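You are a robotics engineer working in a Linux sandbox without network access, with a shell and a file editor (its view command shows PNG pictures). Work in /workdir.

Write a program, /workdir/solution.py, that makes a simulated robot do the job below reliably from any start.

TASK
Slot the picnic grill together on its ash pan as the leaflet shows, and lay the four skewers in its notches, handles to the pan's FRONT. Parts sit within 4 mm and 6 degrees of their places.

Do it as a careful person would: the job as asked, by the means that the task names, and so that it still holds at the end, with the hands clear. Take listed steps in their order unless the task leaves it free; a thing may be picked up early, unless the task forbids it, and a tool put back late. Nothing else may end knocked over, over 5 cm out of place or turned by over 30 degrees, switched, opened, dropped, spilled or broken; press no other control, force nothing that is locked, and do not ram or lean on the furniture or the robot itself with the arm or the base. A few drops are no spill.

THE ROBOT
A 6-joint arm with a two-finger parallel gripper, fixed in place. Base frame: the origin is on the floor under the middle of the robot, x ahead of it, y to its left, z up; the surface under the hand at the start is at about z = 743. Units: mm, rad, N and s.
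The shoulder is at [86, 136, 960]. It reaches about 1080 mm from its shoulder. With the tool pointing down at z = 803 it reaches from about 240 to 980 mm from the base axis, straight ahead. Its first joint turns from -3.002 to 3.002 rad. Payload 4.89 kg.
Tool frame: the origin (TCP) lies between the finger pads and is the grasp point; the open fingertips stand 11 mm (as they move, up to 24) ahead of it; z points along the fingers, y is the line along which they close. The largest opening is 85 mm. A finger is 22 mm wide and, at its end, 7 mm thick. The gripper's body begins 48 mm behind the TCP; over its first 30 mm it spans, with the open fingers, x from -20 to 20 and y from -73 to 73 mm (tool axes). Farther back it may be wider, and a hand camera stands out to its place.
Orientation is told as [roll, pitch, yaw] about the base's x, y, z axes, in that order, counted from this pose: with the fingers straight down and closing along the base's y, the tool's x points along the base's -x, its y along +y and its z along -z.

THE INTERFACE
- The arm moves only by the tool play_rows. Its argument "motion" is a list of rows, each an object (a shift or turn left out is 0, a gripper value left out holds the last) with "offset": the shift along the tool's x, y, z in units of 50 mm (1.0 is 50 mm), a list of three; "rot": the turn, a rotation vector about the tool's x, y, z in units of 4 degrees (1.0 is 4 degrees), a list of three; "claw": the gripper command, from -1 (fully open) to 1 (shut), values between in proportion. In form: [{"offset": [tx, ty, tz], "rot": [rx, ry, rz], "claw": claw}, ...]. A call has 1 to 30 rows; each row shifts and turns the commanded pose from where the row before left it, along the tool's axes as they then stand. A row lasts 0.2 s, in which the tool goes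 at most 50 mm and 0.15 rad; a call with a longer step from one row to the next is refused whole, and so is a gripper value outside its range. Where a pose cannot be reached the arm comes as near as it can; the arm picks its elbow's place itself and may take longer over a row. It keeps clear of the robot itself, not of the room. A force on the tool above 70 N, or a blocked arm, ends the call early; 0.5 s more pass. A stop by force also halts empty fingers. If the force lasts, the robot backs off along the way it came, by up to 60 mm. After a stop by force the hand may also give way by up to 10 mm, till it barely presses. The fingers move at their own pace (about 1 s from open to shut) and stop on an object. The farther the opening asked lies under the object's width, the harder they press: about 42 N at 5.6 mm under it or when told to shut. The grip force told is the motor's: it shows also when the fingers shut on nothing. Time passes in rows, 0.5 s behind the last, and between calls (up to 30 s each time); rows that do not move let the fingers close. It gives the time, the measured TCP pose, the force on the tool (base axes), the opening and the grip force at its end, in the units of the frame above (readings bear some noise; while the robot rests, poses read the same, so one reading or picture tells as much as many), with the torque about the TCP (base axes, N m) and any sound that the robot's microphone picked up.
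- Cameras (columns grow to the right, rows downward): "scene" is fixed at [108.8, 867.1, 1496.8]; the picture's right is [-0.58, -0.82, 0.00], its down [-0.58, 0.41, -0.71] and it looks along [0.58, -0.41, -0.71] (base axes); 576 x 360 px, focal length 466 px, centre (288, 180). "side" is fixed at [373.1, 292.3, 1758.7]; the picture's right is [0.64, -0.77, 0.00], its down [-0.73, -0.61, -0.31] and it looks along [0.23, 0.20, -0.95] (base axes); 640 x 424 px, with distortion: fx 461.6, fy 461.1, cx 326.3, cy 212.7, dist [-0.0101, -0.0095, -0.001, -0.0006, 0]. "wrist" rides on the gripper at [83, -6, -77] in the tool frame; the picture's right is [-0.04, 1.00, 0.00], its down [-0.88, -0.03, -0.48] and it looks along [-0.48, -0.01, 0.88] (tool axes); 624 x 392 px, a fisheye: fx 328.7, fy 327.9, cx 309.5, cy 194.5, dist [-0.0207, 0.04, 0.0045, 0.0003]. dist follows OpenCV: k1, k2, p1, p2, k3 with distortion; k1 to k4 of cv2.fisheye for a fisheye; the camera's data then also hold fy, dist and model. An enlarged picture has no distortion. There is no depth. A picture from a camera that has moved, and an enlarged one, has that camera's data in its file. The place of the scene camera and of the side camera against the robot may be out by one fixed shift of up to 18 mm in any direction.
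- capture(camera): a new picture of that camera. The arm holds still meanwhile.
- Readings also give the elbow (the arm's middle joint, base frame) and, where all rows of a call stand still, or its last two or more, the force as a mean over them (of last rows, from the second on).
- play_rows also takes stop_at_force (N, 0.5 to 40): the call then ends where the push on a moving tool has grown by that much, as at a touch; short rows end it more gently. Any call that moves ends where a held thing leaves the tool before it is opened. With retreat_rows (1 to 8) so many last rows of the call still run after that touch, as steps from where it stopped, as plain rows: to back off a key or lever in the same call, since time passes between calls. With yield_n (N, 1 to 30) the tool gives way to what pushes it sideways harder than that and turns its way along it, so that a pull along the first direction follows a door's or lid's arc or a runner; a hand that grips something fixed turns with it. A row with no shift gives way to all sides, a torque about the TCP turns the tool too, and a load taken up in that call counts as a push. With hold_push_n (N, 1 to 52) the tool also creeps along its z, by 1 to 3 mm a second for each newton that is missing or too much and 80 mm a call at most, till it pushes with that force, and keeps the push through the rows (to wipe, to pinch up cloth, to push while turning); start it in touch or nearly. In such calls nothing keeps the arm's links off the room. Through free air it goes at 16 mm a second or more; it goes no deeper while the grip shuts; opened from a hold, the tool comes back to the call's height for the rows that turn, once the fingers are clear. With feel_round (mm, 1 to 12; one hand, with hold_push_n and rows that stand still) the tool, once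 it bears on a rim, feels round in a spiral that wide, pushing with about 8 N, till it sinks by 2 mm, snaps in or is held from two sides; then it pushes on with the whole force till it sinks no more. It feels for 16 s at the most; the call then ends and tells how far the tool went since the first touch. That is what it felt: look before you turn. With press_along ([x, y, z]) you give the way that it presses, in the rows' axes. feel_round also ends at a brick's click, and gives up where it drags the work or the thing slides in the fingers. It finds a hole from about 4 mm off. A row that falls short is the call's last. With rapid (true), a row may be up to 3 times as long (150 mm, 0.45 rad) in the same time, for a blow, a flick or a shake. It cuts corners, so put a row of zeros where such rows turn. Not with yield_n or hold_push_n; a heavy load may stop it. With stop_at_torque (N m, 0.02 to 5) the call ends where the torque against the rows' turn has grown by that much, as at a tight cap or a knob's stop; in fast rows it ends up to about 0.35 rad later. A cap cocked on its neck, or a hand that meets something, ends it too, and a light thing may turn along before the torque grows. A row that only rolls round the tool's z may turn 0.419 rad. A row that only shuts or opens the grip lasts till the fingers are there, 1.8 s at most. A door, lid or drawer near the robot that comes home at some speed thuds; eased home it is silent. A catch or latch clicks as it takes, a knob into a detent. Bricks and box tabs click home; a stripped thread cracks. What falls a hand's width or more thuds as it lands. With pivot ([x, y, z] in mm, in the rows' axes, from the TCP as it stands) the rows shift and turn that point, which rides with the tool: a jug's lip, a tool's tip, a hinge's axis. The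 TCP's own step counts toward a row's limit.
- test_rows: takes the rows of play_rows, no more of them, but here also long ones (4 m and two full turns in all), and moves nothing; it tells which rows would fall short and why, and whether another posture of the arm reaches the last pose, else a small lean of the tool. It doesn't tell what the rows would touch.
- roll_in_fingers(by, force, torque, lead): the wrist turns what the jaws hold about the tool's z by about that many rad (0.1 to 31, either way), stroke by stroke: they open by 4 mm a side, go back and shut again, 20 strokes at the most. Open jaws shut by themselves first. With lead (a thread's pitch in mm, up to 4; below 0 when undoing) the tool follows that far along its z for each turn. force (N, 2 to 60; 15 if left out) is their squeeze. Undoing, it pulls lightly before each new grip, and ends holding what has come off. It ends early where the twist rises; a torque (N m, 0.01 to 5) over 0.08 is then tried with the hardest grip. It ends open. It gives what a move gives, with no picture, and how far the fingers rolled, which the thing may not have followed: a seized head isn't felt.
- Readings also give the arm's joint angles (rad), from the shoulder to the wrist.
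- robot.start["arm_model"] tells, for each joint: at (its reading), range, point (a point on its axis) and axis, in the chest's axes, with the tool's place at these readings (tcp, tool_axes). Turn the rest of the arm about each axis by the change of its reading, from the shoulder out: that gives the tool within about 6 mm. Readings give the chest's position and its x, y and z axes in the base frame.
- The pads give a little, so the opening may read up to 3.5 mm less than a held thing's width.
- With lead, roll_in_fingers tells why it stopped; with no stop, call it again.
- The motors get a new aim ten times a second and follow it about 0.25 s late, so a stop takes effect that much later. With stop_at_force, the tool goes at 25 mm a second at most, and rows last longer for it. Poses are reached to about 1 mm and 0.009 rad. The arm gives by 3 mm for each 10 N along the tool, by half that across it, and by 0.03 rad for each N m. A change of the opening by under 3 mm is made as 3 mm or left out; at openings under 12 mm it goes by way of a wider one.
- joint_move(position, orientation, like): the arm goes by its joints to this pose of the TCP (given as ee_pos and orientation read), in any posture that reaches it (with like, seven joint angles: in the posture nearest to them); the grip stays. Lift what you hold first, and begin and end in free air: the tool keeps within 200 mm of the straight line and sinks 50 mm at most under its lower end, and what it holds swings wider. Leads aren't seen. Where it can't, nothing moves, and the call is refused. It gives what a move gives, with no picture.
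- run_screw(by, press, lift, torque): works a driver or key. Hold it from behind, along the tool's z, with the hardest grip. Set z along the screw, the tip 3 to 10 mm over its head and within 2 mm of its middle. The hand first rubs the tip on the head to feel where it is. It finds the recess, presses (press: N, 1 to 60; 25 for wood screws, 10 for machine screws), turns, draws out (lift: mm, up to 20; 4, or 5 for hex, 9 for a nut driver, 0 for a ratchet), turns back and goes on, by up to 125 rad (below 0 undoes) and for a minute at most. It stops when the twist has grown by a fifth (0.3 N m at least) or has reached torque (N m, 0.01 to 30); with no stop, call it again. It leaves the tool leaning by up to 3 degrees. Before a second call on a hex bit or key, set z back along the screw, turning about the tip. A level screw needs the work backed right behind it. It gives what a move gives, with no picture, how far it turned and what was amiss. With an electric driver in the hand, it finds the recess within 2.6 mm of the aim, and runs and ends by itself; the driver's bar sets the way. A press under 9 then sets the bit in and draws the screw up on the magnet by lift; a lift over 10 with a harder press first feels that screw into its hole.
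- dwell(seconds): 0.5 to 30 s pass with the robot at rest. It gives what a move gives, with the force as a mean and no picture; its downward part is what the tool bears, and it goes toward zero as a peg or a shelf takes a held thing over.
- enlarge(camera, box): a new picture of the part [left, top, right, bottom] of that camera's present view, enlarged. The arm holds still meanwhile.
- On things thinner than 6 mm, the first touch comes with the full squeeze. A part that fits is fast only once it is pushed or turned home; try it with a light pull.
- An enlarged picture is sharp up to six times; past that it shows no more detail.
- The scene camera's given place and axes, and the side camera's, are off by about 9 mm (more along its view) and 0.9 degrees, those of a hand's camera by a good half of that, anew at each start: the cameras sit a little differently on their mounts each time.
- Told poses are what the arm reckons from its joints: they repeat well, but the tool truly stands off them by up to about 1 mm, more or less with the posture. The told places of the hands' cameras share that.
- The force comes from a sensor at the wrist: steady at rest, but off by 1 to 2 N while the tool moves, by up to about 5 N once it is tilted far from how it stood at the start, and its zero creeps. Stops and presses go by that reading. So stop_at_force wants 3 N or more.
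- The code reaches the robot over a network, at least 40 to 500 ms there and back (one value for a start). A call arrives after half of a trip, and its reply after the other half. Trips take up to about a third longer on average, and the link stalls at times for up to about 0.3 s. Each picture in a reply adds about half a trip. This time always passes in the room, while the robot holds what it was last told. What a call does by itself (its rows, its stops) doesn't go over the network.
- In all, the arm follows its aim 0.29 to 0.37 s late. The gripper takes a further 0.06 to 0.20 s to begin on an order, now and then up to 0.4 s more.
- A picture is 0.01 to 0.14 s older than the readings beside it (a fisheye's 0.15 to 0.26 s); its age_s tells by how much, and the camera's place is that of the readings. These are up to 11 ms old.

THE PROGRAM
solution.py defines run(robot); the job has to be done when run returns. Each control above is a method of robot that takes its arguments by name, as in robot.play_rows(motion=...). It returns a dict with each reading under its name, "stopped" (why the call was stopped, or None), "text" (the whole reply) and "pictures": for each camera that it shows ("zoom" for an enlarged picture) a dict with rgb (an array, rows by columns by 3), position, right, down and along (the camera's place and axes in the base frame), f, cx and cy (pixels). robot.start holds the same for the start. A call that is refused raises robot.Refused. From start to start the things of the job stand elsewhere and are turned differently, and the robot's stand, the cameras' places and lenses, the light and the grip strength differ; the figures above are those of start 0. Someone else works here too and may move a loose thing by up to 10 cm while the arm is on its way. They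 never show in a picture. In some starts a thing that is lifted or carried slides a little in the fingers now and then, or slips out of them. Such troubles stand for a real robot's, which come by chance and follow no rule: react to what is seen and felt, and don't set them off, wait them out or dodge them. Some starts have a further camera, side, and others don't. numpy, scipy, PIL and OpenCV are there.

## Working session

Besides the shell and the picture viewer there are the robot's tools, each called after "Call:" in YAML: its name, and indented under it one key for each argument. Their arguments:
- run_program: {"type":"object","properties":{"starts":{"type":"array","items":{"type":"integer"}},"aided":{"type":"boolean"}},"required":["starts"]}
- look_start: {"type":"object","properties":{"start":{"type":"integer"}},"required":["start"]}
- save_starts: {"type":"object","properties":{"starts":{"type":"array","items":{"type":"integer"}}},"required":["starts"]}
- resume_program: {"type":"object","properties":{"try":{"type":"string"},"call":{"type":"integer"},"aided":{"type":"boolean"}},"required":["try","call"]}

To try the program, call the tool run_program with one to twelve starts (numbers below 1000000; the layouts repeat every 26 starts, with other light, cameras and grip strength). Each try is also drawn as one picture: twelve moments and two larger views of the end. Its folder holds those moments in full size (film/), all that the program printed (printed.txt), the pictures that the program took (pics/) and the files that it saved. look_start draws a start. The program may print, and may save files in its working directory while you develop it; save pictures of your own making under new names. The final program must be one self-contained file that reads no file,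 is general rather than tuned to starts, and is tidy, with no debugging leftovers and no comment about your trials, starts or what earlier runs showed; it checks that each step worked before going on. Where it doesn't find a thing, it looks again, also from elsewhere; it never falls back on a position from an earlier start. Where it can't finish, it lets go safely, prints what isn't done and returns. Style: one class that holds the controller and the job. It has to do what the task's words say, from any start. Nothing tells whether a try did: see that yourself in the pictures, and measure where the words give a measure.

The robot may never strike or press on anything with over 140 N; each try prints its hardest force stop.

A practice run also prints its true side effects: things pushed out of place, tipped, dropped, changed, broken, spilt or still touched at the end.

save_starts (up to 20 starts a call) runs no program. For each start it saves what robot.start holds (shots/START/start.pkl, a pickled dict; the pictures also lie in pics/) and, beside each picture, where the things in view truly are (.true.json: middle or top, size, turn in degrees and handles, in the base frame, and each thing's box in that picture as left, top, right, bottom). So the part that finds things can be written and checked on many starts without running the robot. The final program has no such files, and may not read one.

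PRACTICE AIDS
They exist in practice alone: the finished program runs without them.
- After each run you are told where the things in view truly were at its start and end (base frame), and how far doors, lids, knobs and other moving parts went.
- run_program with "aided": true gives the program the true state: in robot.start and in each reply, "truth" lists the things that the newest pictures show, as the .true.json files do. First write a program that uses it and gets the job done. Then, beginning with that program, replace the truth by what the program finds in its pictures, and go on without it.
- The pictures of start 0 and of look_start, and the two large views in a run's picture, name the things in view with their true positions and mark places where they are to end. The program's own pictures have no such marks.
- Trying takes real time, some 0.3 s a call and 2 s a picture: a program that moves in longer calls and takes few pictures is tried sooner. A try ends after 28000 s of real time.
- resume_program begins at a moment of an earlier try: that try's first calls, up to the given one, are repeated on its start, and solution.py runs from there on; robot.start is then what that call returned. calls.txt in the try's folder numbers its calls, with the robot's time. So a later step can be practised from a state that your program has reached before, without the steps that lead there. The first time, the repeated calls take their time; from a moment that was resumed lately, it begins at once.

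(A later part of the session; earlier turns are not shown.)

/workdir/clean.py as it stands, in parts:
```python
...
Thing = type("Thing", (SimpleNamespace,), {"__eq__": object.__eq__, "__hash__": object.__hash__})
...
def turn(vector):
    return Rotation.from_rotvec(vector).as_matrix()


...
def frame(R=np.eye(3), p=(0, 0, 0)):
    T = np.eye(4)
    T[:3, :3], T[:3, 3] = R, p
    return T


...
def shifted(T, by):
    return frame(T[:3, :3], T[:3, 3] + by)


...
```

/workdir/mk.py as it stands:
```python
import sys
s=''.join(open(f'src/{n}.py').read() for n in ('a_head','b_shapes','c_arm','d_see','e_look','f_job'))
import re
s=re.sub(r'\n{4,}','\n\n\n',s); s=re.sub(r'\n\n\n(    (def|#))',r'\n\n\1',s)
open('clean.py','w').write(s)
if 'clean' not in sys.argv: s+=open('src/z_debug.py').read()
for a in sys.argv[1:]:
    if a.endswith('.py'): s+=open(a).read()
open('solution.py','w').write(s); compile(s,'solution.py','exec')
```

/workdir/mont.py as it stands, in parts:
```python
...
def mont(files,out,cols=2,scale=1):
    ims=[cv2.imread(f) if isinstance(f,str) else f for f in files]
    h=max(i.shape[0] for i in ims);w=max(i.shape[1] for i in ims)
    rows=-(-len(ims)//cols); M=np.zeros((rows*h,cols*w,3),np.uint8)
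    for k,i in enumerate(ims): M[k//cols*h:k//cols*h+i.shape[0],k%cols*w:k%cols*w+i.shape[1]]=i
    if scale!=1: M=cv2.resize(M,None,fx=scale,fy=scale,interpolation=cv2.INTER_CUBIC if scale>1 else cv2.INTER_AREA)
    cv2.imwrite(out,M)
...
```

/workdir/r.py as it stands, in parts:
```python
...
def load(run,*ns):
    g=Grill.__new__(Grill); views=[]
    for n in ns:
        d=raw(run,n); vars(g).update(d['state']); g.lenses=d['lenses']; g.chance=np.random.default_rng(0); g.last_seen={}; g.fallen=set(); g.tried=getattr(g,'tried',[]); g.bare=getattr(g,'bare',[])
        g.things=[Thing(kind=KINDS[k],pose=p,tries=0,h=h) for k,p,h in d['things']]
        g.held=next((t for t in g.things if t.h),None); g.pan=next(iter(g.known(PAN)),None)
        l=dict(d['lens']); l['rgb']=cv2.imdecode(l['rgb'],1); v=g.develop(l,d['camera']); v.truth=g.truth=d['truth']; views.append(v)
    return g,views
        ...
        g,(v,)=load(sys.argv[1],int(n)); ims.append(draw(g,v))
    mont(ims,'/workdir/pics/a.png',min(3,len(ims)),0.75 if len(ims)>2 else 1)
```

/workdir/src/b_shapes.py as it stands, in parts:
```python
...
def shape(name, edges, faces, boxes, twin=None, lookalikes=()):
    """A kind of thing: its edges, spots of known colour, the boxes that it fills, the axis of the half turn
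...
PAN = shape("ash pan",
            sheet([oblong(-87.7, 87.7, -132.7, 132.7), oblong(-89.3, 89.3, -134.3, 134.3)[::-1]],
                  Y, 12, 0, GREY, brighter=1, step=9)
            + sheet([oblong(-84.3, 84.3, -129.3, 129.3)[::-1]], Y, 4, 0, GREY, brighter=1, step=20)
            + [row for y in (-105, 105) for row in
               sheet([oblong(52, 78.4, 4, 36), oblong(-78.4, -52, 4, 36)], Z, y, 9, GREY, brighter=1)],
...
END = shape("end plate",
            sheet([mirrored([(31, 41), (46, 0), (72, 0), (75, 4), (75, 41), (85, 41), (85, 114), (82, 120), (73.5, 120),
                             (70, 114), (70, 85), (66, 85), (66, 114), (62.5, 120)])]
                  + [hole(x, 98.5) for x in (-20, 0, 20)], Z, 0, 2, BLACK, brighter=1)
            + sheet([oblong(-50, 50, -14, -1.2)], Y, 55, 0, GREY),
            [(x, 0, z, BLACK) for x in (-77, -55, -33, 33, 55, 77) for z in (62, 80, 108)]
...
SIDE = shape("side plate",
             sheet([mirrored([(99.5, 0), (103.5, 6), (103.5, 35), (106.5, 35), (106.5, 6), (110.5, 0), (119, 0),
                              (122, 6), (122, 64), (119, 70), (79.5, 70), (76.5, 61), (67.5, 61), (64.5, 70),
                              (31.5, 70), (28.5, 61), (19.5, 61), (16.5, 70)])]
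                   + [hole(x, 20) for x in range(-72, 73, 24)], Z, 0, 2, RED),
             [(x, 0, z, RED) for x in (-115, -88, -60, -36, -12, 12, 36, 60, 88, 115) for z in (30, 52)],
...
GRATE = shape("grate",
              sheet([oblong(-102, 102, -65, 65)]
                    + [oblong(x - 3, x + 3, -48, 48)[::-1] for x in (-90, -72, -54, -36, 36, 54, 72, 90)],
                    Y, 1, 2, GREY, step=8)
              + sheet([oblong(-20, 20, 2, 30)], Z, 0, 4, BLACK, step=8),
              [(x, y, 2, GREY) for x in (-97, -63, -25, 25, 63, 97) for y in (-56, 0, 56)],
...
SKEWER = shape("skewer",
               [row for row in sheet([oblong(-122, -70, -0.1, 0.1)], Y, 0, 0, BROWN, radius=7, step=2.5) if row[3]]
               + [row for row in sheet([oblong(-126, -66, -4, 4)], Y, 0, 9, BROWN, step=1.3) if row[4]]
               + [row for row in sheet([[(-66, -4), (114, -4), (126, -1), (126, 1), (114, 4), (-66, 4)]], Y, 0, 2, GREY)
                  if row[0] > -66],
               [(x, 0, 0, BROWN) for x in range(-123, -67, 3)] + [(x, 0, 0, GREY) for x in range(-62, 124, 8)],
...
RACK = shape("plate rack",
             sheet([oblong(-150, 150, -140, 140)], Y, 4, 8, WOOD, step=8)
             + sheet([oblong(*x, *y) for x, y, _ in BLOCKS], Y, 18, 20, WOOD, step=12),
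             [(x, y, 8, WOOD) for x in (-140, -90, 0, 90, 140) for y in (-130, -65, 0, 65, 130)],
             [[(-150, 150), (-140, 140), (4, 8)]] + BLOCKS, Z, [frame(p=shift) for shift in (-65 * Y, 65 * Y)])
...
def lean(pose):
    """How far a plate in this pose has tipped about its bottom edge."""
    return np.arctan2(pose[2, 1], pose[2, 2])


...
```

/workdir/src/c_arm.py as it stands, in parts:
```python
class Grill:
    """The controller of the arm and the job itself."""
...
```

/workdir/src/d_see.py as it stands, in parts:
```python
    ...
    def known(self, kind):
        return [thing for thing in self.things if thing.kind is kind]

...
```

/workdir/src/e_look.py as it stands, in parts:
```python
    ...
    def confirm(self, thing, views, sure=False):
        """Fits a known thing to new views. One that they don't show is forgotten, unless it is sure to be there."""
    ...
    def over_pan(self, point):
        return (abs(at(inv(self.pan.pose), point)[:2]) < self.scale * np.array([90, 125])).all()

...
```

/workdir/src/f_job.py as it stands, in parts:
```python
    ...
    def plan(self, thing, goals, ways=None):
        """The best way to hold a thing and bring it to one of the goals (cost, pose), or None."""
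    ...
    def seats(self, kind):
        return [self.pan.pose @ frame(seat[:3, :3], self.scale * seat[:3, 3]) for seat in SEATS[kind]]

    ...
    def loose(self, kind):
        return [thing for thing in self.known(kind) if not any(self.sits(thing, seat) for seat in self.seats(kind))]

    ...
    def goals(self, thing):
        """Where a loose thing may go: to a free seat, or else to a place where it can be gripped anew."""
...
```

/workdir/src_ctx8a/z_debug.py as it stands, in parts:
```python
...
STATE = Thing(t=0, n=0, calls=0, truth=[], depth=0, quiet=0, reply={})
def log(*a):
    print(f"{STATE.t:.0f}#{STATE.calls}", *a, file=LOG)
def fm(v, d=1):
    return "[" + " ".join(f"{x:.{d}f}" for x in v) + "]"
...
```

View /workdir/runs/030_start252/film.png

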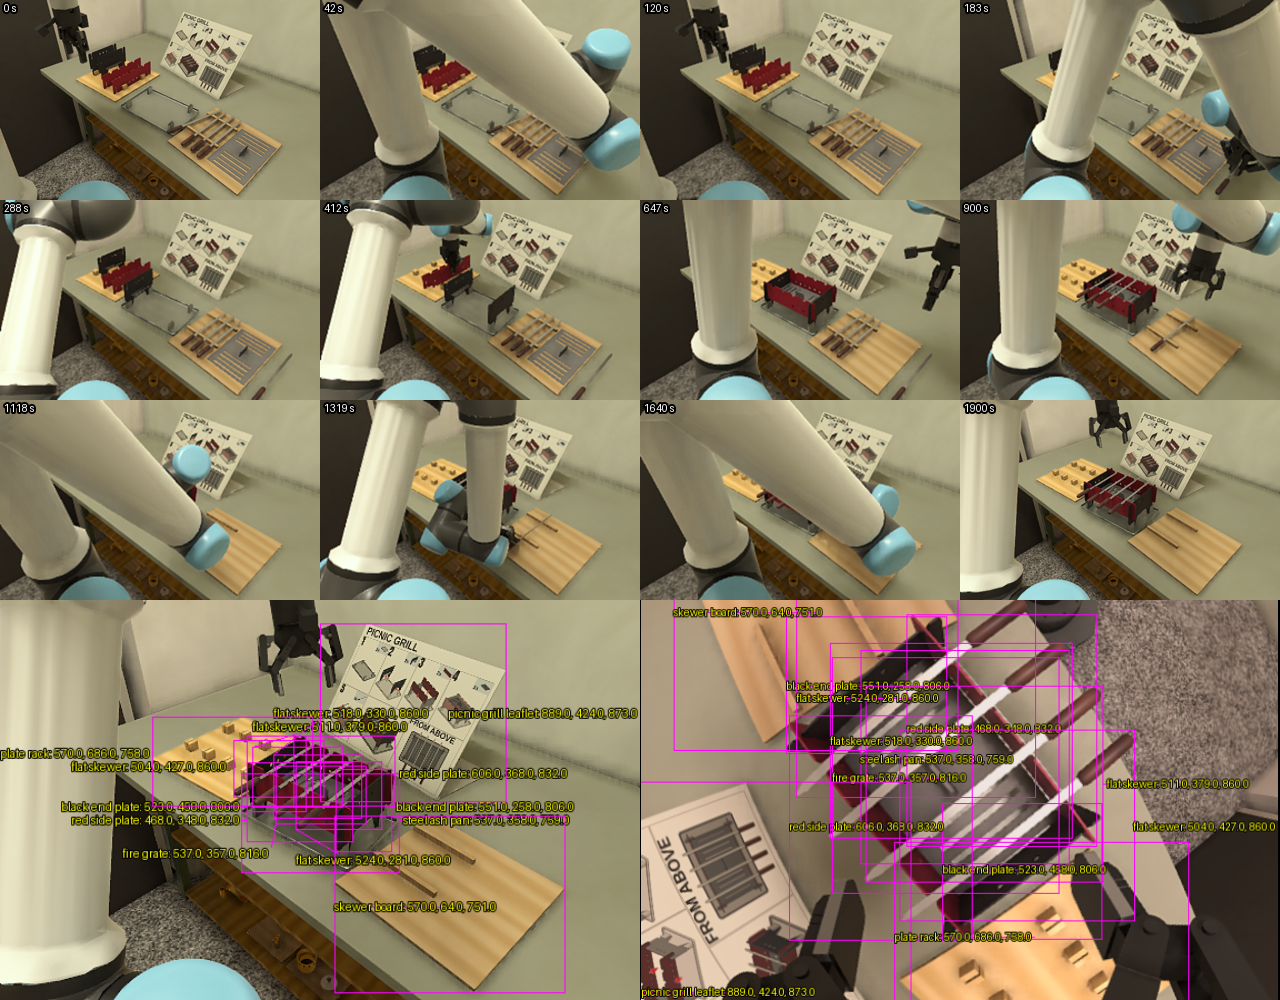

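View /workdir/runs/030_start256/film.png

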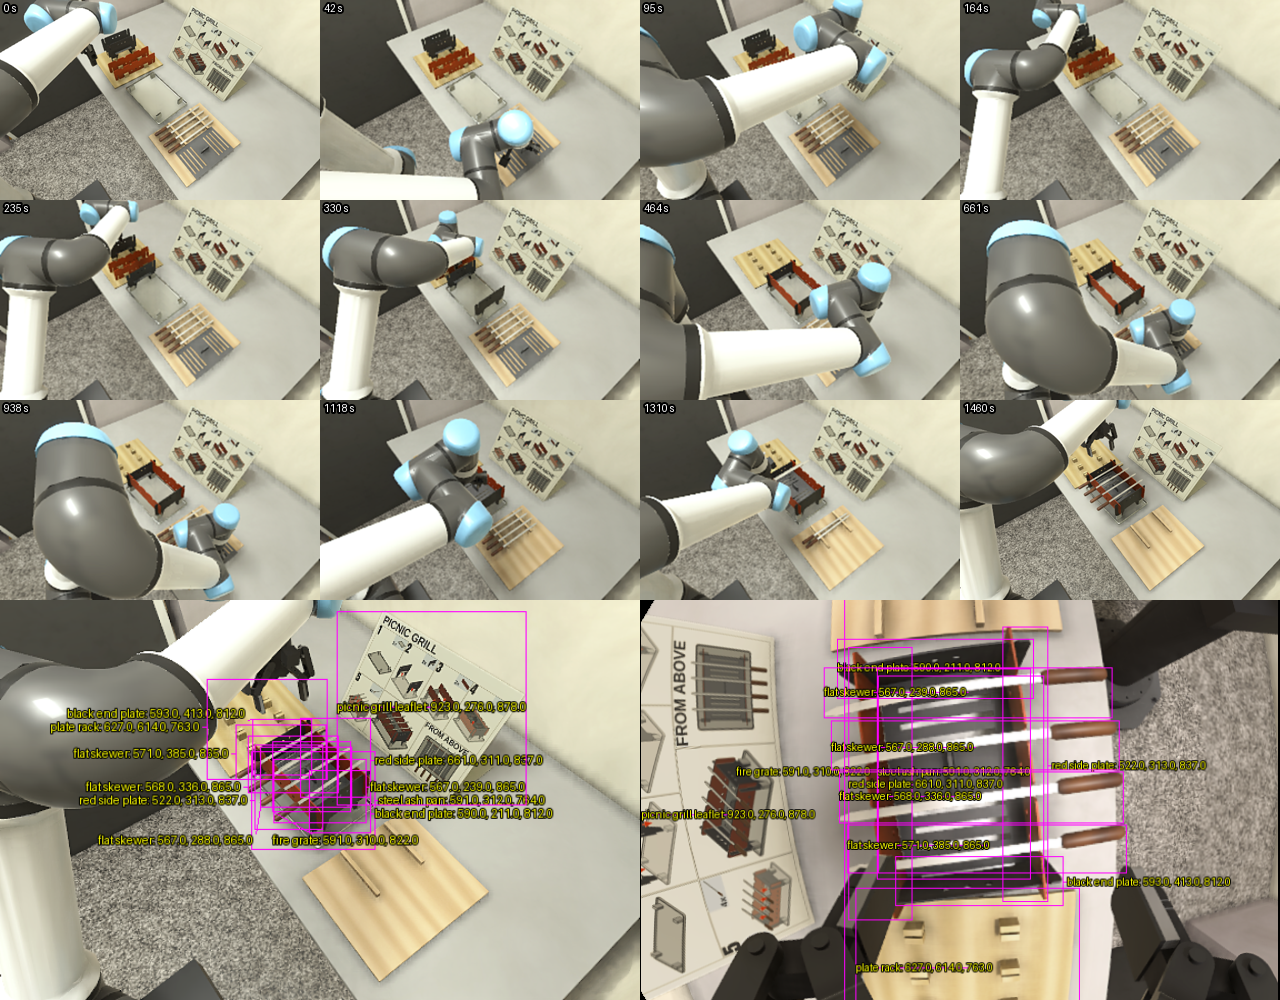

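```bash
cd /workdir && cat mont.py; ls runs/030_start252/pics | grep png | wc -l; ls runs/030_start252/pics | grep png | tr '\n' ' ' | cut -c1-1500; echo; sed -n '370,520p' runs/030_start252/calls.txt | awk '{printf "%s:%d%s ", $1, $2, substr($4,1,1)}'
```

```text
import sys,cv2,numpy as np
def mont(files,out,cols=2,scale=1):
    ims=[cv2.imread(f) if isinstance(f,str) else f for f in files]
    h=max(i.shape[0] for i in ims);w=max(i.shape[1] for i in ims)
    rows=-(-len(ims)//cols); M=np.zeros((rows*h,cols*w,3),np.uint8)
    for k,i in enumerate(ims): M[k//cols*h:k//cols*h+i.shape[0],k%cols*w:k%cols*w+i.shape[1]]=i
    if scale!=1: M=cv2.resize(M,None,fx=scale,fy=scale,interpolation=cv2.INTER_CUBIC if scale>1 else cv2.INTER_AREA)
    cv2.imwrite(out,M)
if __name__=='__main__': mont(sys.argv[4:],sys.argv[1],int(sys.argv[2]),float(sys.argv[3]))
181
000_scene.png 000_side.png 000_wrist.png 002_zoom.png 005_zoom.png 007_zoom.png 010_zoom.png 014_zoom.png 019_zoom.png 024_zoom.png 028_zoom.png 031_zoom.png 033_zoom.png 036_zoom.png 038_zoom.png 041_zoom.png 044_zoom.png 046_zoom.png 049_zoom.png 052_zoom.png 056_zoom.png 059_zoom.png 060_zoom.png 061_zoom.png 062_zoom.png 063_zoom.png 064_zoom.png 067_zoom.png 070_zoom.png 100_zoom.png 103_zoom.png 125_zoom.png 126_zoom.png 136_zoom.png 138_zoom.png 140_zoom.png 143_zoom.png 166_zoom.png 167_zoom.png 177_zoom.png 179_zoom.png 181_zoom.png 183_zoom.png 201_zoom.png 202_zoom.png 212_zoom.png 214_zoom.png 216_zoom.png 219_zoom.png 236_zoom.png 237_zoom.png 247_zoom.png 249_zoom.png 251_zoom.png 253_zoom.png 270_zoom.png 271_zoom.png 280_zoom.png 282_zoom.png 285_zoom.png 287_zoom.png 289_zoom.png 291_zoom.png 293_zoom.png 311_zoom.png 312_zoom.png 313_zoom.png 321_zoom.png 323_zoom.png 326_zoom.png 328_zoom.png 330_zoom.png 332_zoom.png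 334_zoom.png 349_zoom.png 351_zoom.png 352_zoom.png 362_zoom.png 364_zoom.png 366_zoom.png 368_zoom.png 383_zoom.png 385_zoom.png 386_zoom.png 395_zoom.png 397_zoom.png 400_zoom.png 402_zoom.png 419_zoom.png 421_zoom.png 423_zoom.png 426_zoom.png 428_zoom.png 430_zoom.png 432_zoom.png 449_zoom.png 452_zoom.png 453_zoom.png 456_zoom.png 457_zoom.png 461_zoom.png 462_zoom.png 471_zoom.png 474_zoom.png 475_zoom.png 481_zoom.png 485_zoom.png 486_zoom.png 491_zoom.png 492_zoom.png 496_zoom.png 497_zoom.png 505_zoom.png 509_zoom.png 510_zoom.png 516

370:940p 371:940e 372:943p 373:943e 374:947p 375:947e 376:951p 377:951e 378:954p 379:954e 380:965p 381:965e 382:968p 383:969e 384:971p 385:974p 386:980p 387:983p 388:984p 389:985d 390:986p 391:987d 392:993p 393:994d 394:1000p 395:1007p 396:1013p 397:1017p 398:1018p 399:1018e 400:1020p 401:1023p 402:1023e 403:1023e 404:1031p 405:1035p 406:1035e 407:1035e 408:1038p 409:1044p 410:1050p 411:1050e 412:1050e 413:1058p 414:1064p 415:1070p 416:1072p 417:1073p 418:1075p 419:1076p 420:1076e 421:1077p 422:1081p 423:1081e 424:1081e 425:1086p 426:1087p 427:1088p 428:1089p 429:1091p 430:1091e 431:1092p 432:1099p 433:1103p 434:1103e 435:1103e 436:1111p 437:1117p 438:1123p 439:1123e 440:1123e 441:1126p 442:1132p 443:1138p 444:1138e 445:1138e 446:1145p 447:1152p 448:1157p 449:1160p 450:1161p 451:1162p 452:1164p 453:1164e 454:1165p 455:1172p 456:1176p 457:1176e 458:1176e 459:1184p 460:1191p 461:1196p 462:1198p 463:1198e 464:1198e 465:1200p 466:1207p 467:1212p 468:1212e 469:1213e 470:1220p 471:1227p 472:1232p 473:1234p 474:1236p 475:1237p 476:1238p 477:1238e 478:1240p 479:1243p 480:1243e 481:1243e 482:1251p 483:1255p 484:1255e 485:1255e 486:1258p 487:1265p 488:1270p 489:1270e 490:1270e 491:1278p 492:1285p 493:1289p 494:1292p 495:1293p 496:1300p 497:1307p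 498:1310p 499:1316p 500:1319p 501:1320p 502:1322p 503:1327p 504:1330p 505:1332p 506:1332e 507:1335p 508:1335e 509:1339p 510:1339e 511:1343p 512:1343e 513:1345p 514:1349p 515:1354p 516:1358p 517:1359p 518:1360d 519:1361p 520:1362d 
```

```bash
cd /workdir && cat > zm.py <<'E'
# montage of a run's enlarged pictures: run, first call, last call
import sys,glob,cv2
from mont import mont
d='runs/'+sys.argv[1]; F=sorted(glob.glob(d+'/pics/*zoom.png'),key=lambda f:int(f.split('/')[-1].split('_')[0])); C=[l.split() for l in open(d+'/calls.txt') if 'enlarge' in l]
ims=[]
for f,c in zip(F,C):
    if int(sys.argv[2])<=int(c[0])<=int(sys.argv[3]):
        i=cv2.imread(f); s=min(300/i.shape[1],220/i.shape[0]); i=cv2.resize(i,None,fx=s,fy=s,interpolation=cv2.INTER_AREA)
        cv2.putText(i,c[0],(3,15),0,0.5,(0,255,255),2); ims.append(i)
mont(ims,'pics/a.png',5)
E
python3 zm.py 030_start252 360 440
```

```text
(no output)
```

View /workdir/pics/a.png

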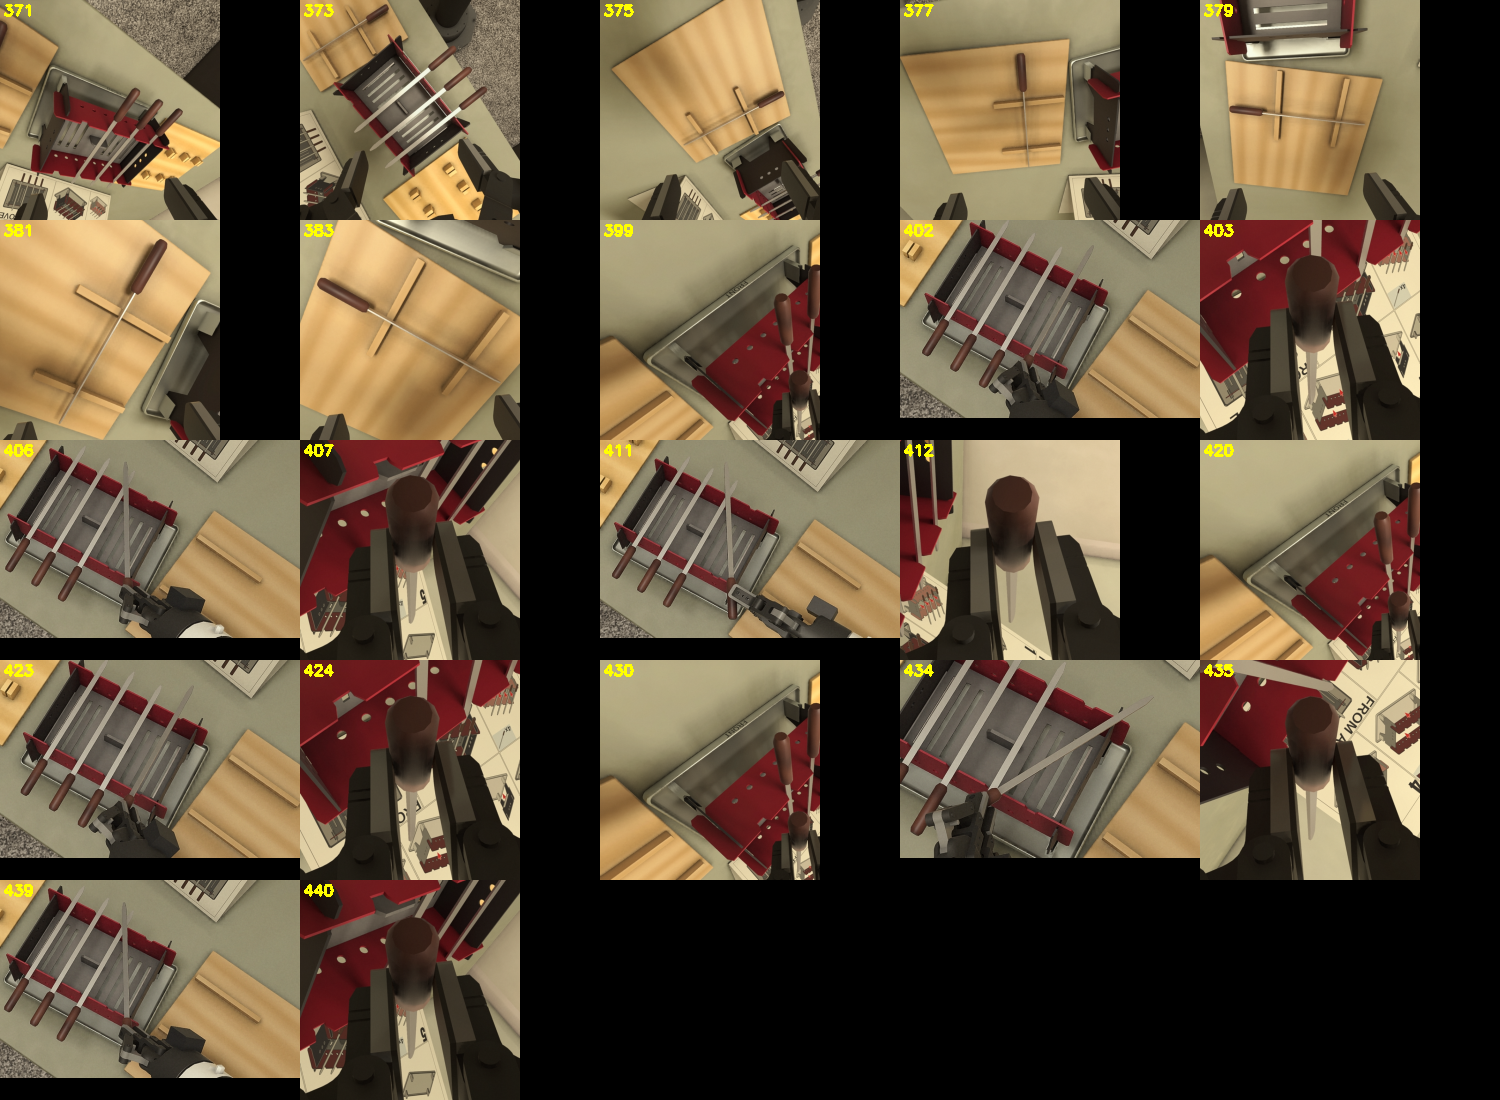

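```bash
cd /workdir && python3 zm.py 030_start252 500 545 && cp pics/a.png pics/b.png && python3 zm.py 030_start252 625 720 && cp clean.py final_v1.py && python3 mk.py
```

```text
(no output)
```

View /workdir/pics/b.png

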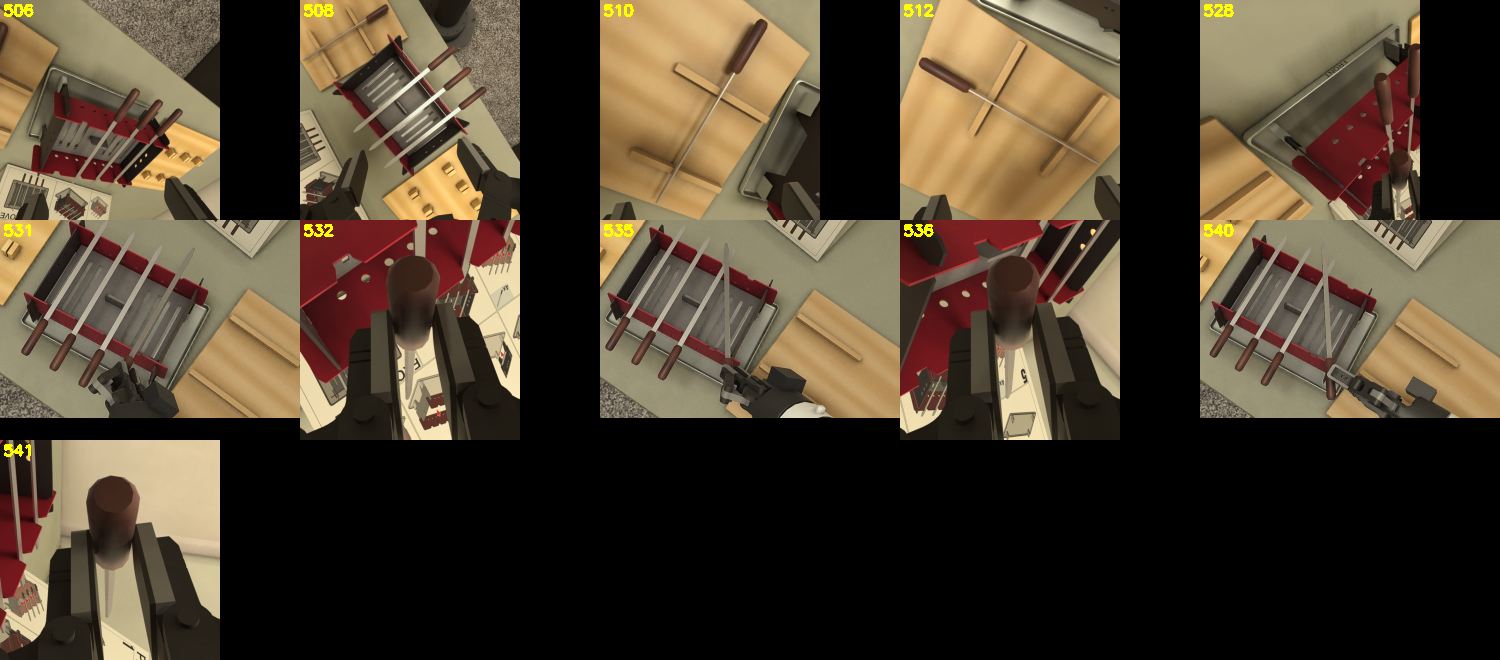

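View /workdir/pics/a.png

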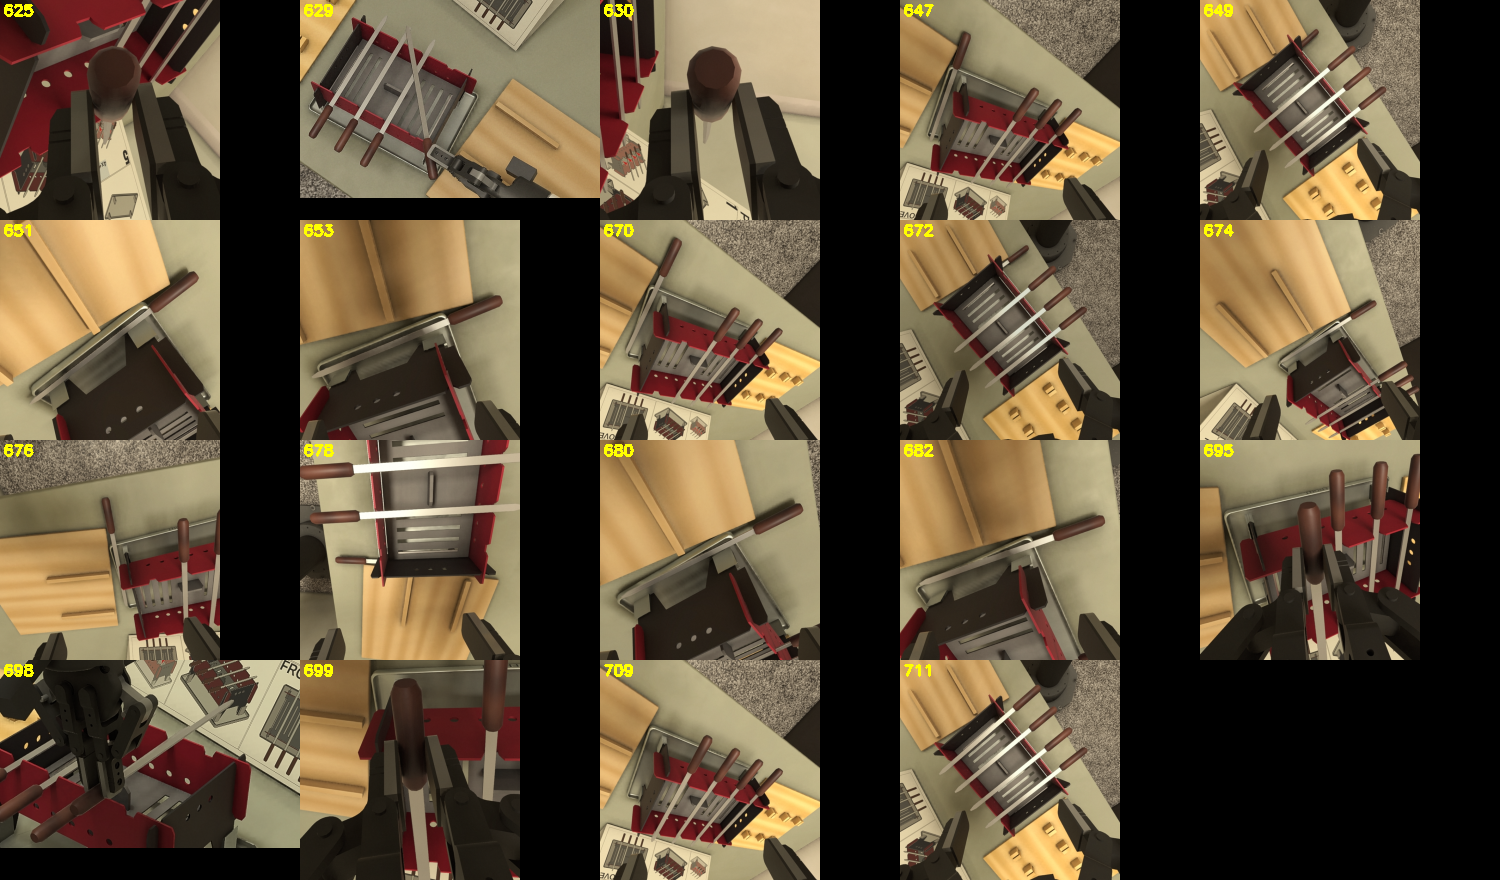

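Call:
run_program:
  starts: [252,251]
  aided: true

```text
start 252: the program ran to its end; ended at 996 s after 387 calls; force stops 0; side effects: none; picture: runs/031_start252/film.png
truly, at the start (base frame, mm): steel ash pan middle [536.0, 358.0, 759.0], turned -82.0 degrees; black end plate middle [559.0, 780.0, 811.0], turned 7.0 degrees; red side plate middle [574.0, 650.0, 786.0], turned -173.0 degrees; black end plate middle [566.0, 714.0, 811.0], turned 7.0 degrees; red side plate middle [582.0, 584.0, 786.0], turned -173.0 degrees; fire grate middle [568.0, -7.0, 764.0], turned 179.0 degrees; flat skewer middle [577.0, 196.0, 763.0], turned -104.0 degrees; flat skewer middle [572.0, 148.0, 763.0], turned -91.0 degrees; flat skewer middle [577.0, 112.0, 763.0], turned -91.0 degrees; flat skewer middle [570.0, 80.0, 763.0], turned -91.0 degrees; plate rack middle [570.0, 686.0, 758.0], turned -83.0 degrees
truly, at the end (base frame, mm): steel ash pan middle [536.0, 358.0, 759.0], turned -82.0 degrees; black end plate middle [523.0, 458.0, 806.0], turned 8.0 degrees; red side plate middle [467.0, 349.0, 832.0], turned 98.0 degrees; black end plate middle [550.0, 258.0, 806.0], turned -172.0 degrees; red side plate middle [606.0, 367.0, 832.0], turned 98.0 degrees; fire grate middle [536.0, 359.0, 816.0], turned 98.0 degrees; flat skewer middle [503.0, 428.0, 860.0], turned -82.0 degrees; flat skewer middle [512.0, 380.0, 860.0], turned -82.0 degrees; flat skewer middle [524.0, 282.0, 860.0], turned -82.0 degrees; flat skewer middle [517.0, 330.0, 860.0], turned -82.0 degrees; picnic grill leaflet middle [889.0, 424.0, 873.0], turned -97.0 degrees; plate rack middle [570.0, 686.0, 758.0], turned -83.0 degrees; skewer board middle [570.0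, 64.0, 751.0], turned -91.0 degrees
The grill is built and the four skewers lie in its notches.

start 251: the program ran to its end; ended at 949 s after 362 calls; force stops 0; side effects: none; picture: runs/031_start251/film.png
truly, at the start (base frame, mm): steel ash pan middle [579.0, 332.0, 756.0], turned -79.0 degrees; black end plate middle [537.0, 760.0, 810.0], turned 5.0 degrees; red side plate middle [568.0, 602.0, 784.0], turned -180.0 degrees; black end plate middle [544.0, 691.0, 810.0], turned 5.0 degrees; red side plate middle [557.0, 554.0, 784.0], turned -175.0 degrees; fire grate middle [664.0, -52.0, 762.0], turned -167.0 degrees; flat skewer middle [623.0, 132.0, 761.0], turned -77.0 degrees; flat skewer middle [631.0, 99.0, 761.0], turned -77.0 degrees; flat skewer middle [667.0, 81.0, 761.0], turned 105.0 degrees; flat skewer middle [641.0, 45.0, 761.0], turned -74.0 degrees; plate rack middle [547.0, 661.0, 754.0], turned -85.0 degrees
truly, at the end (base frame, mm): steel ash pan middle [579.0, 332.0, 756.0], turned -79.0 degrees; black end plate middle [560.0, 437.0, 805.0], turned 11.0 degrees; red side plate middle [508.0, 319.0, 832.0], turned 101.0 degrees; black end plate middle [599.0, 228.0, 805.0], turned -169.0 degrees; red side plate middle [652.0, 346.0, 832.0], turned 101.0 degrees; fire grate middle [580.0, 332.0, 816.0], turned 101.0 degrees; flat skewer middle [543.0, 404.0, 861.0], turned -79.0 degrees; flat skewer middle [560.0, 303.0, 861.0], turned -79.0 degrees; flat skewer middle [570.0, 252.0, 861.0], turned -79.0 degrees; flat skewer middle [551.0, 353.0, 861.0], turned -79.0 degrees; plate rack middle [546.0, 661.0, 754.0], turned -85.0 degrees; picnic grill leaflet middle [927.0, 371.0, 869.0], turned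 -91.0 degrees
The grill is built and the four skewers lie in its notches.
```

```bash
cd /workdir && cat mkx.py; grep -v strain runs/031_start252/log.txt | tail -32 | cut -c1-200
```

```text
# experiment: python3 mkx.py run view < body
import sys
pre=f'''
import pickle
def fm(v,d=1): return "["+" ".join(f"{{x:.{{d}}f}}" for x in v)+"]"
def run(robot):
    KINDS={{k.name:k for k in (PAN,END,SIDE,GRATE,SKEWER,RACK)}}
    d=pickle.load(open('/workdir/runs/{sys.argv[1]}/v{int(sys.argv[2]):03d}.pkl','rb'))
    g=Grill.__new__(Grill); vars(g).update(d['state']); g.robot=robot; g.lenses=d['lenses']; g.chance=np.random.default_rng(0); g.last_seen={{}}; g.fallen={{END}}
    for c,l in g.lenses.items(): l['rgb']=robot.capture(camera=c)['pictures'][c]['rgb'] if c=='wrist' else np.zeros((int(2*l['cy']),int(2*l['cx']),3))
    g.things=[Thing(kind=KINDS[k],pose=p,tries=0) for k,p,h in d['things']]; g.held=None; g.pan=g.known(PAN)[0]; g.rack=(g.known(RACK)+[None])[0]
    def st(n,cam=None):
        r=g.read(robot.dwell(seconds=0.5)); print(n,fm(g.tool[:3,3]-g.table*Z),'w',g.width,'g',r['gripper_force'],'F',fm(g.wrench[0]),fm(g.wrench[1],2))
        if cam: cv2.imwrite('/workdir/pics/x_'+n+'.png',g.shoot(g.tool[:3,3]+corners([(-55,55)]*2+[(-20,20)]),cam).lens['rgb'][...,::-1])
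'''
open('solution.py','w').write(open('clean.py').read()+pre+sys.stdin.read())
730#278 put True left[-0.5 0.4 0.5] F[0.0 0.4 0.1] held True 
741#285 confirm v66 True ash s0.51 t0/0 e[0.0 -0.3 -0.0] y-0.2  
741#285 confirm v66 True ske s0.79 t0/0 e[-0.5 -0.6 -0.3] y-0.4 seat[-1.3 -0.0 0.5] a0.4 
752#291 find v69 skewer ske s0.81 t0/0 e[-0.8 -0.6 0.7] y-0.2; ske s0.81 t4/0 e[-0.7 -0.1 0.7] y0.3; ske s0.74 t14/0 e[-0.2 -0.7 0.7] y-0.2 cpu17
778#295 confirm v71 True ske s0.80 t0/0 e[-0.7 -0.2 1.0] y-0.2  
796#302 fingers shut 14.1 
796#302 take skewer True cost 0.7 G[-87 -2 15] z[0.00 0.16 -0.99] lean -0.00 to -0.00 goal -0.00 open 19 spare 176 off[0.9 -1.2 1.8] w14.1 g24.8 F[0.8 0.8 0.2] 
825#312 check_grip v74 ske s0.58 t14/14 e[0.7 -0.5 -1.0] y-0.2 G[-87.5 -2.3 14.1] z[0.00 0.16 -0.99] 
836#316 put True left[0.3 0.5 0.6] F[1.3 -0.2 -0.8] held True 
846#323 confirm v76 True ash s0.46 t0/0 e[-0.0 -0.4 0.0] y-0.1  
846#323 confirm v76 True ske s0.75 t0/0 e[-0.4 -0.4 -0.4] y-0.4 seat[-1.0 0.2 0.3] a0.4 
846#323 confirm v76 True ske s0.77 t0/0 e[-0.5 -0.4 -0.1] y-0.1 seat[1.3 0.6 0.6] a0.1 
855#327 confirm v78 True ske s0.81 t14/0 e[-0.2 -0.5 0.7] y-0.2  
872#334 fingers shut 14.1 
872#334 take skewer True cost 1.6 G[-87 -2 13] z[0.00 0.16 -0.99] lean -0.25 to -0.25 goal -0.00 open 19 spare 175 off[0.0 0.2 -1.0] w14.1 g24.9 F[0.6 -0.7 0.3] 
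901#344 check_grip v81 ske s0.57 t14/1 e[0.0 0.2 -0.3] y0.2 G[-87.3 -2.3 14.4] z[0.01 0.16 -0.99] 
912#348 put True left[-0.1 -0.3 0.6] F[0.6 -0.4 0.8] held True 
922#355 confirm v83 True ash s0.43 t0/0 e[-0.1 -0.6 0.0] y-0.1  
922#355 confirm v83 True ske s0.76 t0/0 e[-0.6 -0.4 -0.7] y-0.4 seat[-1.1 0.5 -0.0] a0.3 
922#355 confirm v83 True ske s0.69 t0/0 e[-0.5 -0.4 -0.3] y-0.1 seat[1.4 0.8 0.4] a0.1 
922#355 confirm v83 True ske s0.75 t0/0 e[-0.5 0.1 -0.3] y-0.0 seat[-0.5 0.1 0.4] a0.2 
931#359 confirm v85 True ske s0.82 t4/0 e[-0.9 0.0 1.0] y0.2  
948#366 fingers shut 14.1 
948#366 take skewer True cost 0.1 G[-87 0 13] z[0.00 0.00 -1.00] lean -0.06 to -0.06 goal -0.00 open 28 spare 187 off[-0.1 -0.1 -0.9] w14.1 g24.5 F[0.8 -0.4 -0.5] 
974#376 check_grip v88 ske s0.61 t14/10 e[0.1 -0.2 -0.7] y-0.5 G[-87.0 0.0 13.8] z[0.00 0.00 -1.00] 
986#380 put True left[0.1 0.3 0.9] F[-0.2 -0.1 3.2] held True 
996#387 confirm v90 True ash s0.36 t0/0 e[-0.0 -0.7 0.1] y-0.2  
996#387 confirm v90 True ske s0.76 t0/0 e[-0.7 0.1 -1.2] y-0.3 seat[-1.2 1.1 -0.6] a0.3 
996#387 confirm v90 True ske s0.72 t0/0 e[-0.4 0.1 -0.9] y-0.0 seat[1.4 1.3 -0.2] a0.2 
996#387 confirm v90 True ske s0.77 t0/0 e[0.2 0.0 -0.8] y-0.1 seat[0.6 0.7 -0.1] a0.1 
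996#387 confirm v90 True ske s0.75 t0/0 e[-0.4 0.4 -0.9] y-0.0 seat[-0.3 0.5 -0.3] a0.2 
996#387 END cpu 96 mem 328
```

```bash
cd /workdir && cat > x_resume.py <<'E'

def _survey(g):
    KINDS={k.name:k for k in (PAN,END,SIDE,GRATE,SKEWER,RACK)}
    d=pickle.load(open('/workdir/runs/031_start252/v085.pkl','rb'))
    keep={k:getattr(g,k) for k in ('tool','aim','width','elbow','wrench','opening')}
    vars(g).update(d['state']); vars(g).update(keep)
    g.things=[Thing(kind=KINDS[k],pose=p,tries=0) for k,p,h in d['things'] if k!='skewer']; g.pan=g.known(PAN)[0]
    g.things+=[Thing(kind=SKEWER,pose=s,tries=3) for s in g.seats(SKEWER)[:3]]
    g.last_seen[SKEWER]=np.array([572,140,760.]); g.fallen={SKEWER}
Grill.survey=_survey; Grill.make_room=lambda g:None
_run=run
def run(robot):
    d=pickle.load(open('/workdir/shots/252/start.pkl','rb'))
    r=robot.dwell(seconds=0.5)
    class R:
        start={**d,**r,'pictures':d['pictures']}; Refused=robot.Refused
        def __getattr__(s,n): return getattr(robot,n)
    _run(R())
_fetch=Grill.fetch
def fetch(g,kind):
    STATE.depth+=1
    if STATE.depth>1: raise RuntimeError('enough')
    _fetch(g,kind)
Grill.fetch=fetch
_play=Grill.play
def play(g,poses,**k):
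    r=_play(g,poses,**k)
    if not r: log('play stop',STATE.reply['stopped'],fm((g.tool-poses[-1])[:3,3]),fm(g.wrench[0]),fm(g.wrench[1],2))
    return r
Grill.play=play
E
python3 mk.py x_resume.py
```

```text
(no output)
```

Call:
save_starts:
  starts: [252]

```text
shots/252: start.pkl, pics/000_scene.true.json, pics/000_wrist.true.json, pics/000_side.true.json
```

Call:
resume_program:
  try: "030_start252"
  call: 373
  aided: true

```text
start 252: the program ran to its end; ended at 977 s after 15 calls; force stops 0; side effects: none; picture: runs/033_start252/film.png
truly, at the start (base frame, mm): steel ash pan middle [536.0, 358.0, 759.0], turned -82.0 degrees; black end plate middle [559.0, 780.0, 811.0], turned 7.0 degrees; red side plate middle [574.0, 650.0, 786.0], turned -173.0 degrees; black end plate middle [566.0, 714.0, 811.0], turned 7.0 degrees; red side plate middle [582.0, 584.0, 786.0], turned -173.0 degrees; fire grate middle [568.0, -7.0, 764.0], turned 179.0 degrees; flat skewer middle [577.0, 196.0, 763.0], turned -104.0 degrees; flat skewer middle [572.0, 148.0, 763.0], turned -91.0 degrees; flat skewer middle [577.0, 112.0, 763.0], turned -91.0 degrees; flat skewer middle [570.0, 80.0, 763.0], turned -91.0 degrees; plate rack middle [570.0, 686.0, 758.0], turned -83.0 degrees
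truly, at the end (base frame, mm): steel ash pan middle [536.0, 358.0, 759.0], turned -82.0 degrees; black end plate middle [523.0, 458.0, 806.0], turned 8.0 degrees; red side plate middle [468.0, 348.0, 832.0], turned 98.0 degrees; black end plate middle [550.0, 258.0, 806.0], turned -172.0 degrees; red side plate middle [605.0, 367.0, 832.0], turned 98.0 degrees; fire grate middle [537.0, 357.0, 816.0], turned -82.0 degrees; flat skewer middle [504.0, 427.0, 860.0], turned -82.0 degrees; flat skewer middle [511.0, 379.0, 860.0], turned -82.0 degrees; flat skewer middle [568.0, 121.0, 766.0], turned 89.0 degrees; flat skewer middle [517.0, 330.0, 860.0], turned -82.0 degrees; picnic grill leaflet middle [889.0, 424.0, 873.0], turned -97.0 degrees; plate rack middle [570.0, 686.0, 758.0], turned -83.0 degrees; skewer board middle [570.0, 64.0, 751.0], turned -91.0 degrees
Not done: skewer; enough.
```

```bash
cd /workdir && cat runs/033_start252/log.txt; sed -i 's/STATE.depth>1/STATE.depth>2/' x_resume.py && python3 mk.py x_resume.py
```

```text
955#6 find v3 skewer ske s0.75 t85/90 e[0.8 -0.1 1.0] y179.8 
969#10 confirm v5 True ske s0.63 t85/90 e[0.2 0.2 0.1] y179.8  
969#10 plan NONE 1 ske s0.63 t85/90 e[0.2 0.2 0.1] y179.8 
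977#14 confirm v7 True ash s0.40 t0/0 e[0.0 -0.6 0.1] y-0.1  
977#14 confirm v7 True ske s0.72 t0/0 e[-0.3 -0.1 -0.4] y-0.3 seat[0.0 -0.4 0.2] a0.2 
977#14 confirm v7 True ske s0.73 t0/0 e[-0.5 -0.6 -0.3] y-0.2 seat[0.1 -0.2 0.4] a0.2 
977#14 confirm v7 True ske s0.73 t0/0 e[-0.2 -0.4 -0.3] y-0.0 seat[-0.4 -0.4 0.4] a0.2 
977#14 END cpu 10 mem 254
```

```bash
cd /workdir && cat > t27.py <<'E'
# plans for a skewer rolled by various angles
from r import *
g,v=load('033_start252',4,5); g.tried=[]
th=g.loose(SKEWER)[0]; g.confirm(th,v); p0=th.pose@frame(turn(-X*lean(th.pose)))
print('bare',len(g.bare))
for name,base in (('rails',p0),('table',shifted(g.bare[0],-5*Z))):
  for roll in (0.3,0.6,0.8,1.0,1.2,1.35,1.45,1.57,-1.45,-1.2,-0.8):
    th.pose=base@frame(turn(X*roll)); t=time.time(); p=g.plan(th,g.goals(th))
    print(name,roll,p and (round(float(p.cost),1),fm(p.grip[:3,3],0),fm(p.grip[:3,2],2),'seat' if g.over_pan(p.goal[:3,3]) else 'stop',round(float(lean(p.goal)),2),'pick',fm((p.pose@p.grip)[:3,2],2),'put',fm((p.goal@p.grip)[:3,2],2)),round(time.time()-t,1))
E
python3 t27.py
```

```text
bare 2
rails 0.3 (0.2, '[-87 2 13]', '[0.00 -0.16 -0.99]', 'seat', -0.0, 'pick', '[0.00 0.14 -0.99]', 'put', '[0.02 -0.16 -0.99]') 0.0
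rails 0.6 (1.1, '[-87 5 16]', '[0.00 -0.31 -0.95]', 'seat', -0.0, 'pick', '[0.01 0.28 -0.96]', 'put', '[0.04 -0.31 -0.95]') 0.1
rails 0.8 (2.3, '[-87 6 18]', '[0.00 -0.31 -0.95]', 'seat', -0.0, 'pick', '[0.01 0.46 -0.89]', 'put', '[0.04 -0.31 -0.95]') 0.1
rails 1.0 (4.1, '[-87 7 20]', '[0.00 -0.31 -0.95]', 'seat', -0.0, 'pick', '[0.01 0.63 -0.78]', 'put', '[0.04 -0.31 -0.95]') 0.1
rails 1.2 (5.0, '[-87 10 19]', '[0.00 -0.46 -0.89]', 'seat', -0.0, 'pick', '[0.01 0.66 -0.75]', 'put', '[0.06 -0.46 -0.89]') 0.1
rails 1.35 (12.5, '[-87 14 14]', '[0.00 -0.72 -0.70]', 'stop', 0.0, 'pick', '[0.01 0.52 -0.85]', 'put', '[-0.02 -0.72 -0.70]') 0.2
rails 1.45 (13.4, '[-87 15 15]', '[0.00 -0.72 -0.70]', 'stop', 0.0, 'pick', '[0.01 0.61 -0.80]', 'put', '[-0.02 -0.72 -0.70]') 0.1
rails 1.57 (14.8, '[-87 16 16]', '[0.00 -0.72 -0.70]', 'stop', 0.0, 'pick', '[0.01 0.70 -0.72]', 'put', '[-0.02 -0.72 -0.70]') 0.1
rails -1.45 (11.2, '[-103 -16 16]', '[0.56 0.59 -0.58]', 'seat', -0.0, 'pick', '[0.55 -0.51 -0.66]', 'put', '[0.48 0.66 -0.58]') 0.1
rails -1.2 (6.1, '[-102 -13 18]', '[0.56 0.49 -0.66]', 'seat', -0.0, 'pick', '[0.56 -0.45 -0.70]', 'put', '[0.49 0.57 -0.66]') 0.1
rails -0.8 (1.4, '[-87 -8 10]', '[0.00 0.60 -0.80]', 'seat', -0.0, 'pick', '[-0.00 -0.16 -0.99]', 'put', '[-0.08 0.59 -0.80]') 0.0
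table 0.3 (1.6, '[-87 6 18]', '[0.00 -0.31 -0.95]', 'seat', -0.0, 'pick', '[-0.00 -0.02 -1.00]', 'put', '[0.04 -0.31 -0.95]') 0.1
table 0.6 (3.6, '[-87 9 18]', '[0.00 -0.46 -0.89]', 'seat', -0.0, 'pick', '[0.00 0.12 -0.99]', 'put', '[0.06 -0.46 -0.89]') 0.1
table 0.8 (11.1, '[-87 13 13]', '[0.00 -0.72 -0.70]', 'stop', 0.0, 'pick', '[0.00 -0.00 -1.00]', 'put', '[-0.02 -0.72 -0.70]') 0.3
table 1.0 (13.3, '[-87 15 15]', '[0.00 -0.72 -0.70]', 'stop', 0.0, 'pick', '[0.00 0.20 -0.98]', 'put', '[-0.02 -0.72 -0.70]') 0.1
table 1.2 None 0.1
table 1.35 None 0.1
table 1.45 None 0.1
table 1.57 None 0.1
table -1.45 None 0.1
table -1.2 None 0.1
table -0.8 (3.1, '[-87 -13 13]', '[0.00 0.72 -0.70]', 'seat', -0.0, 'pick', '[-0.00 0.00 -1.00]', 'put', '[-0.10 0.71 -0.70]') 0.1
```

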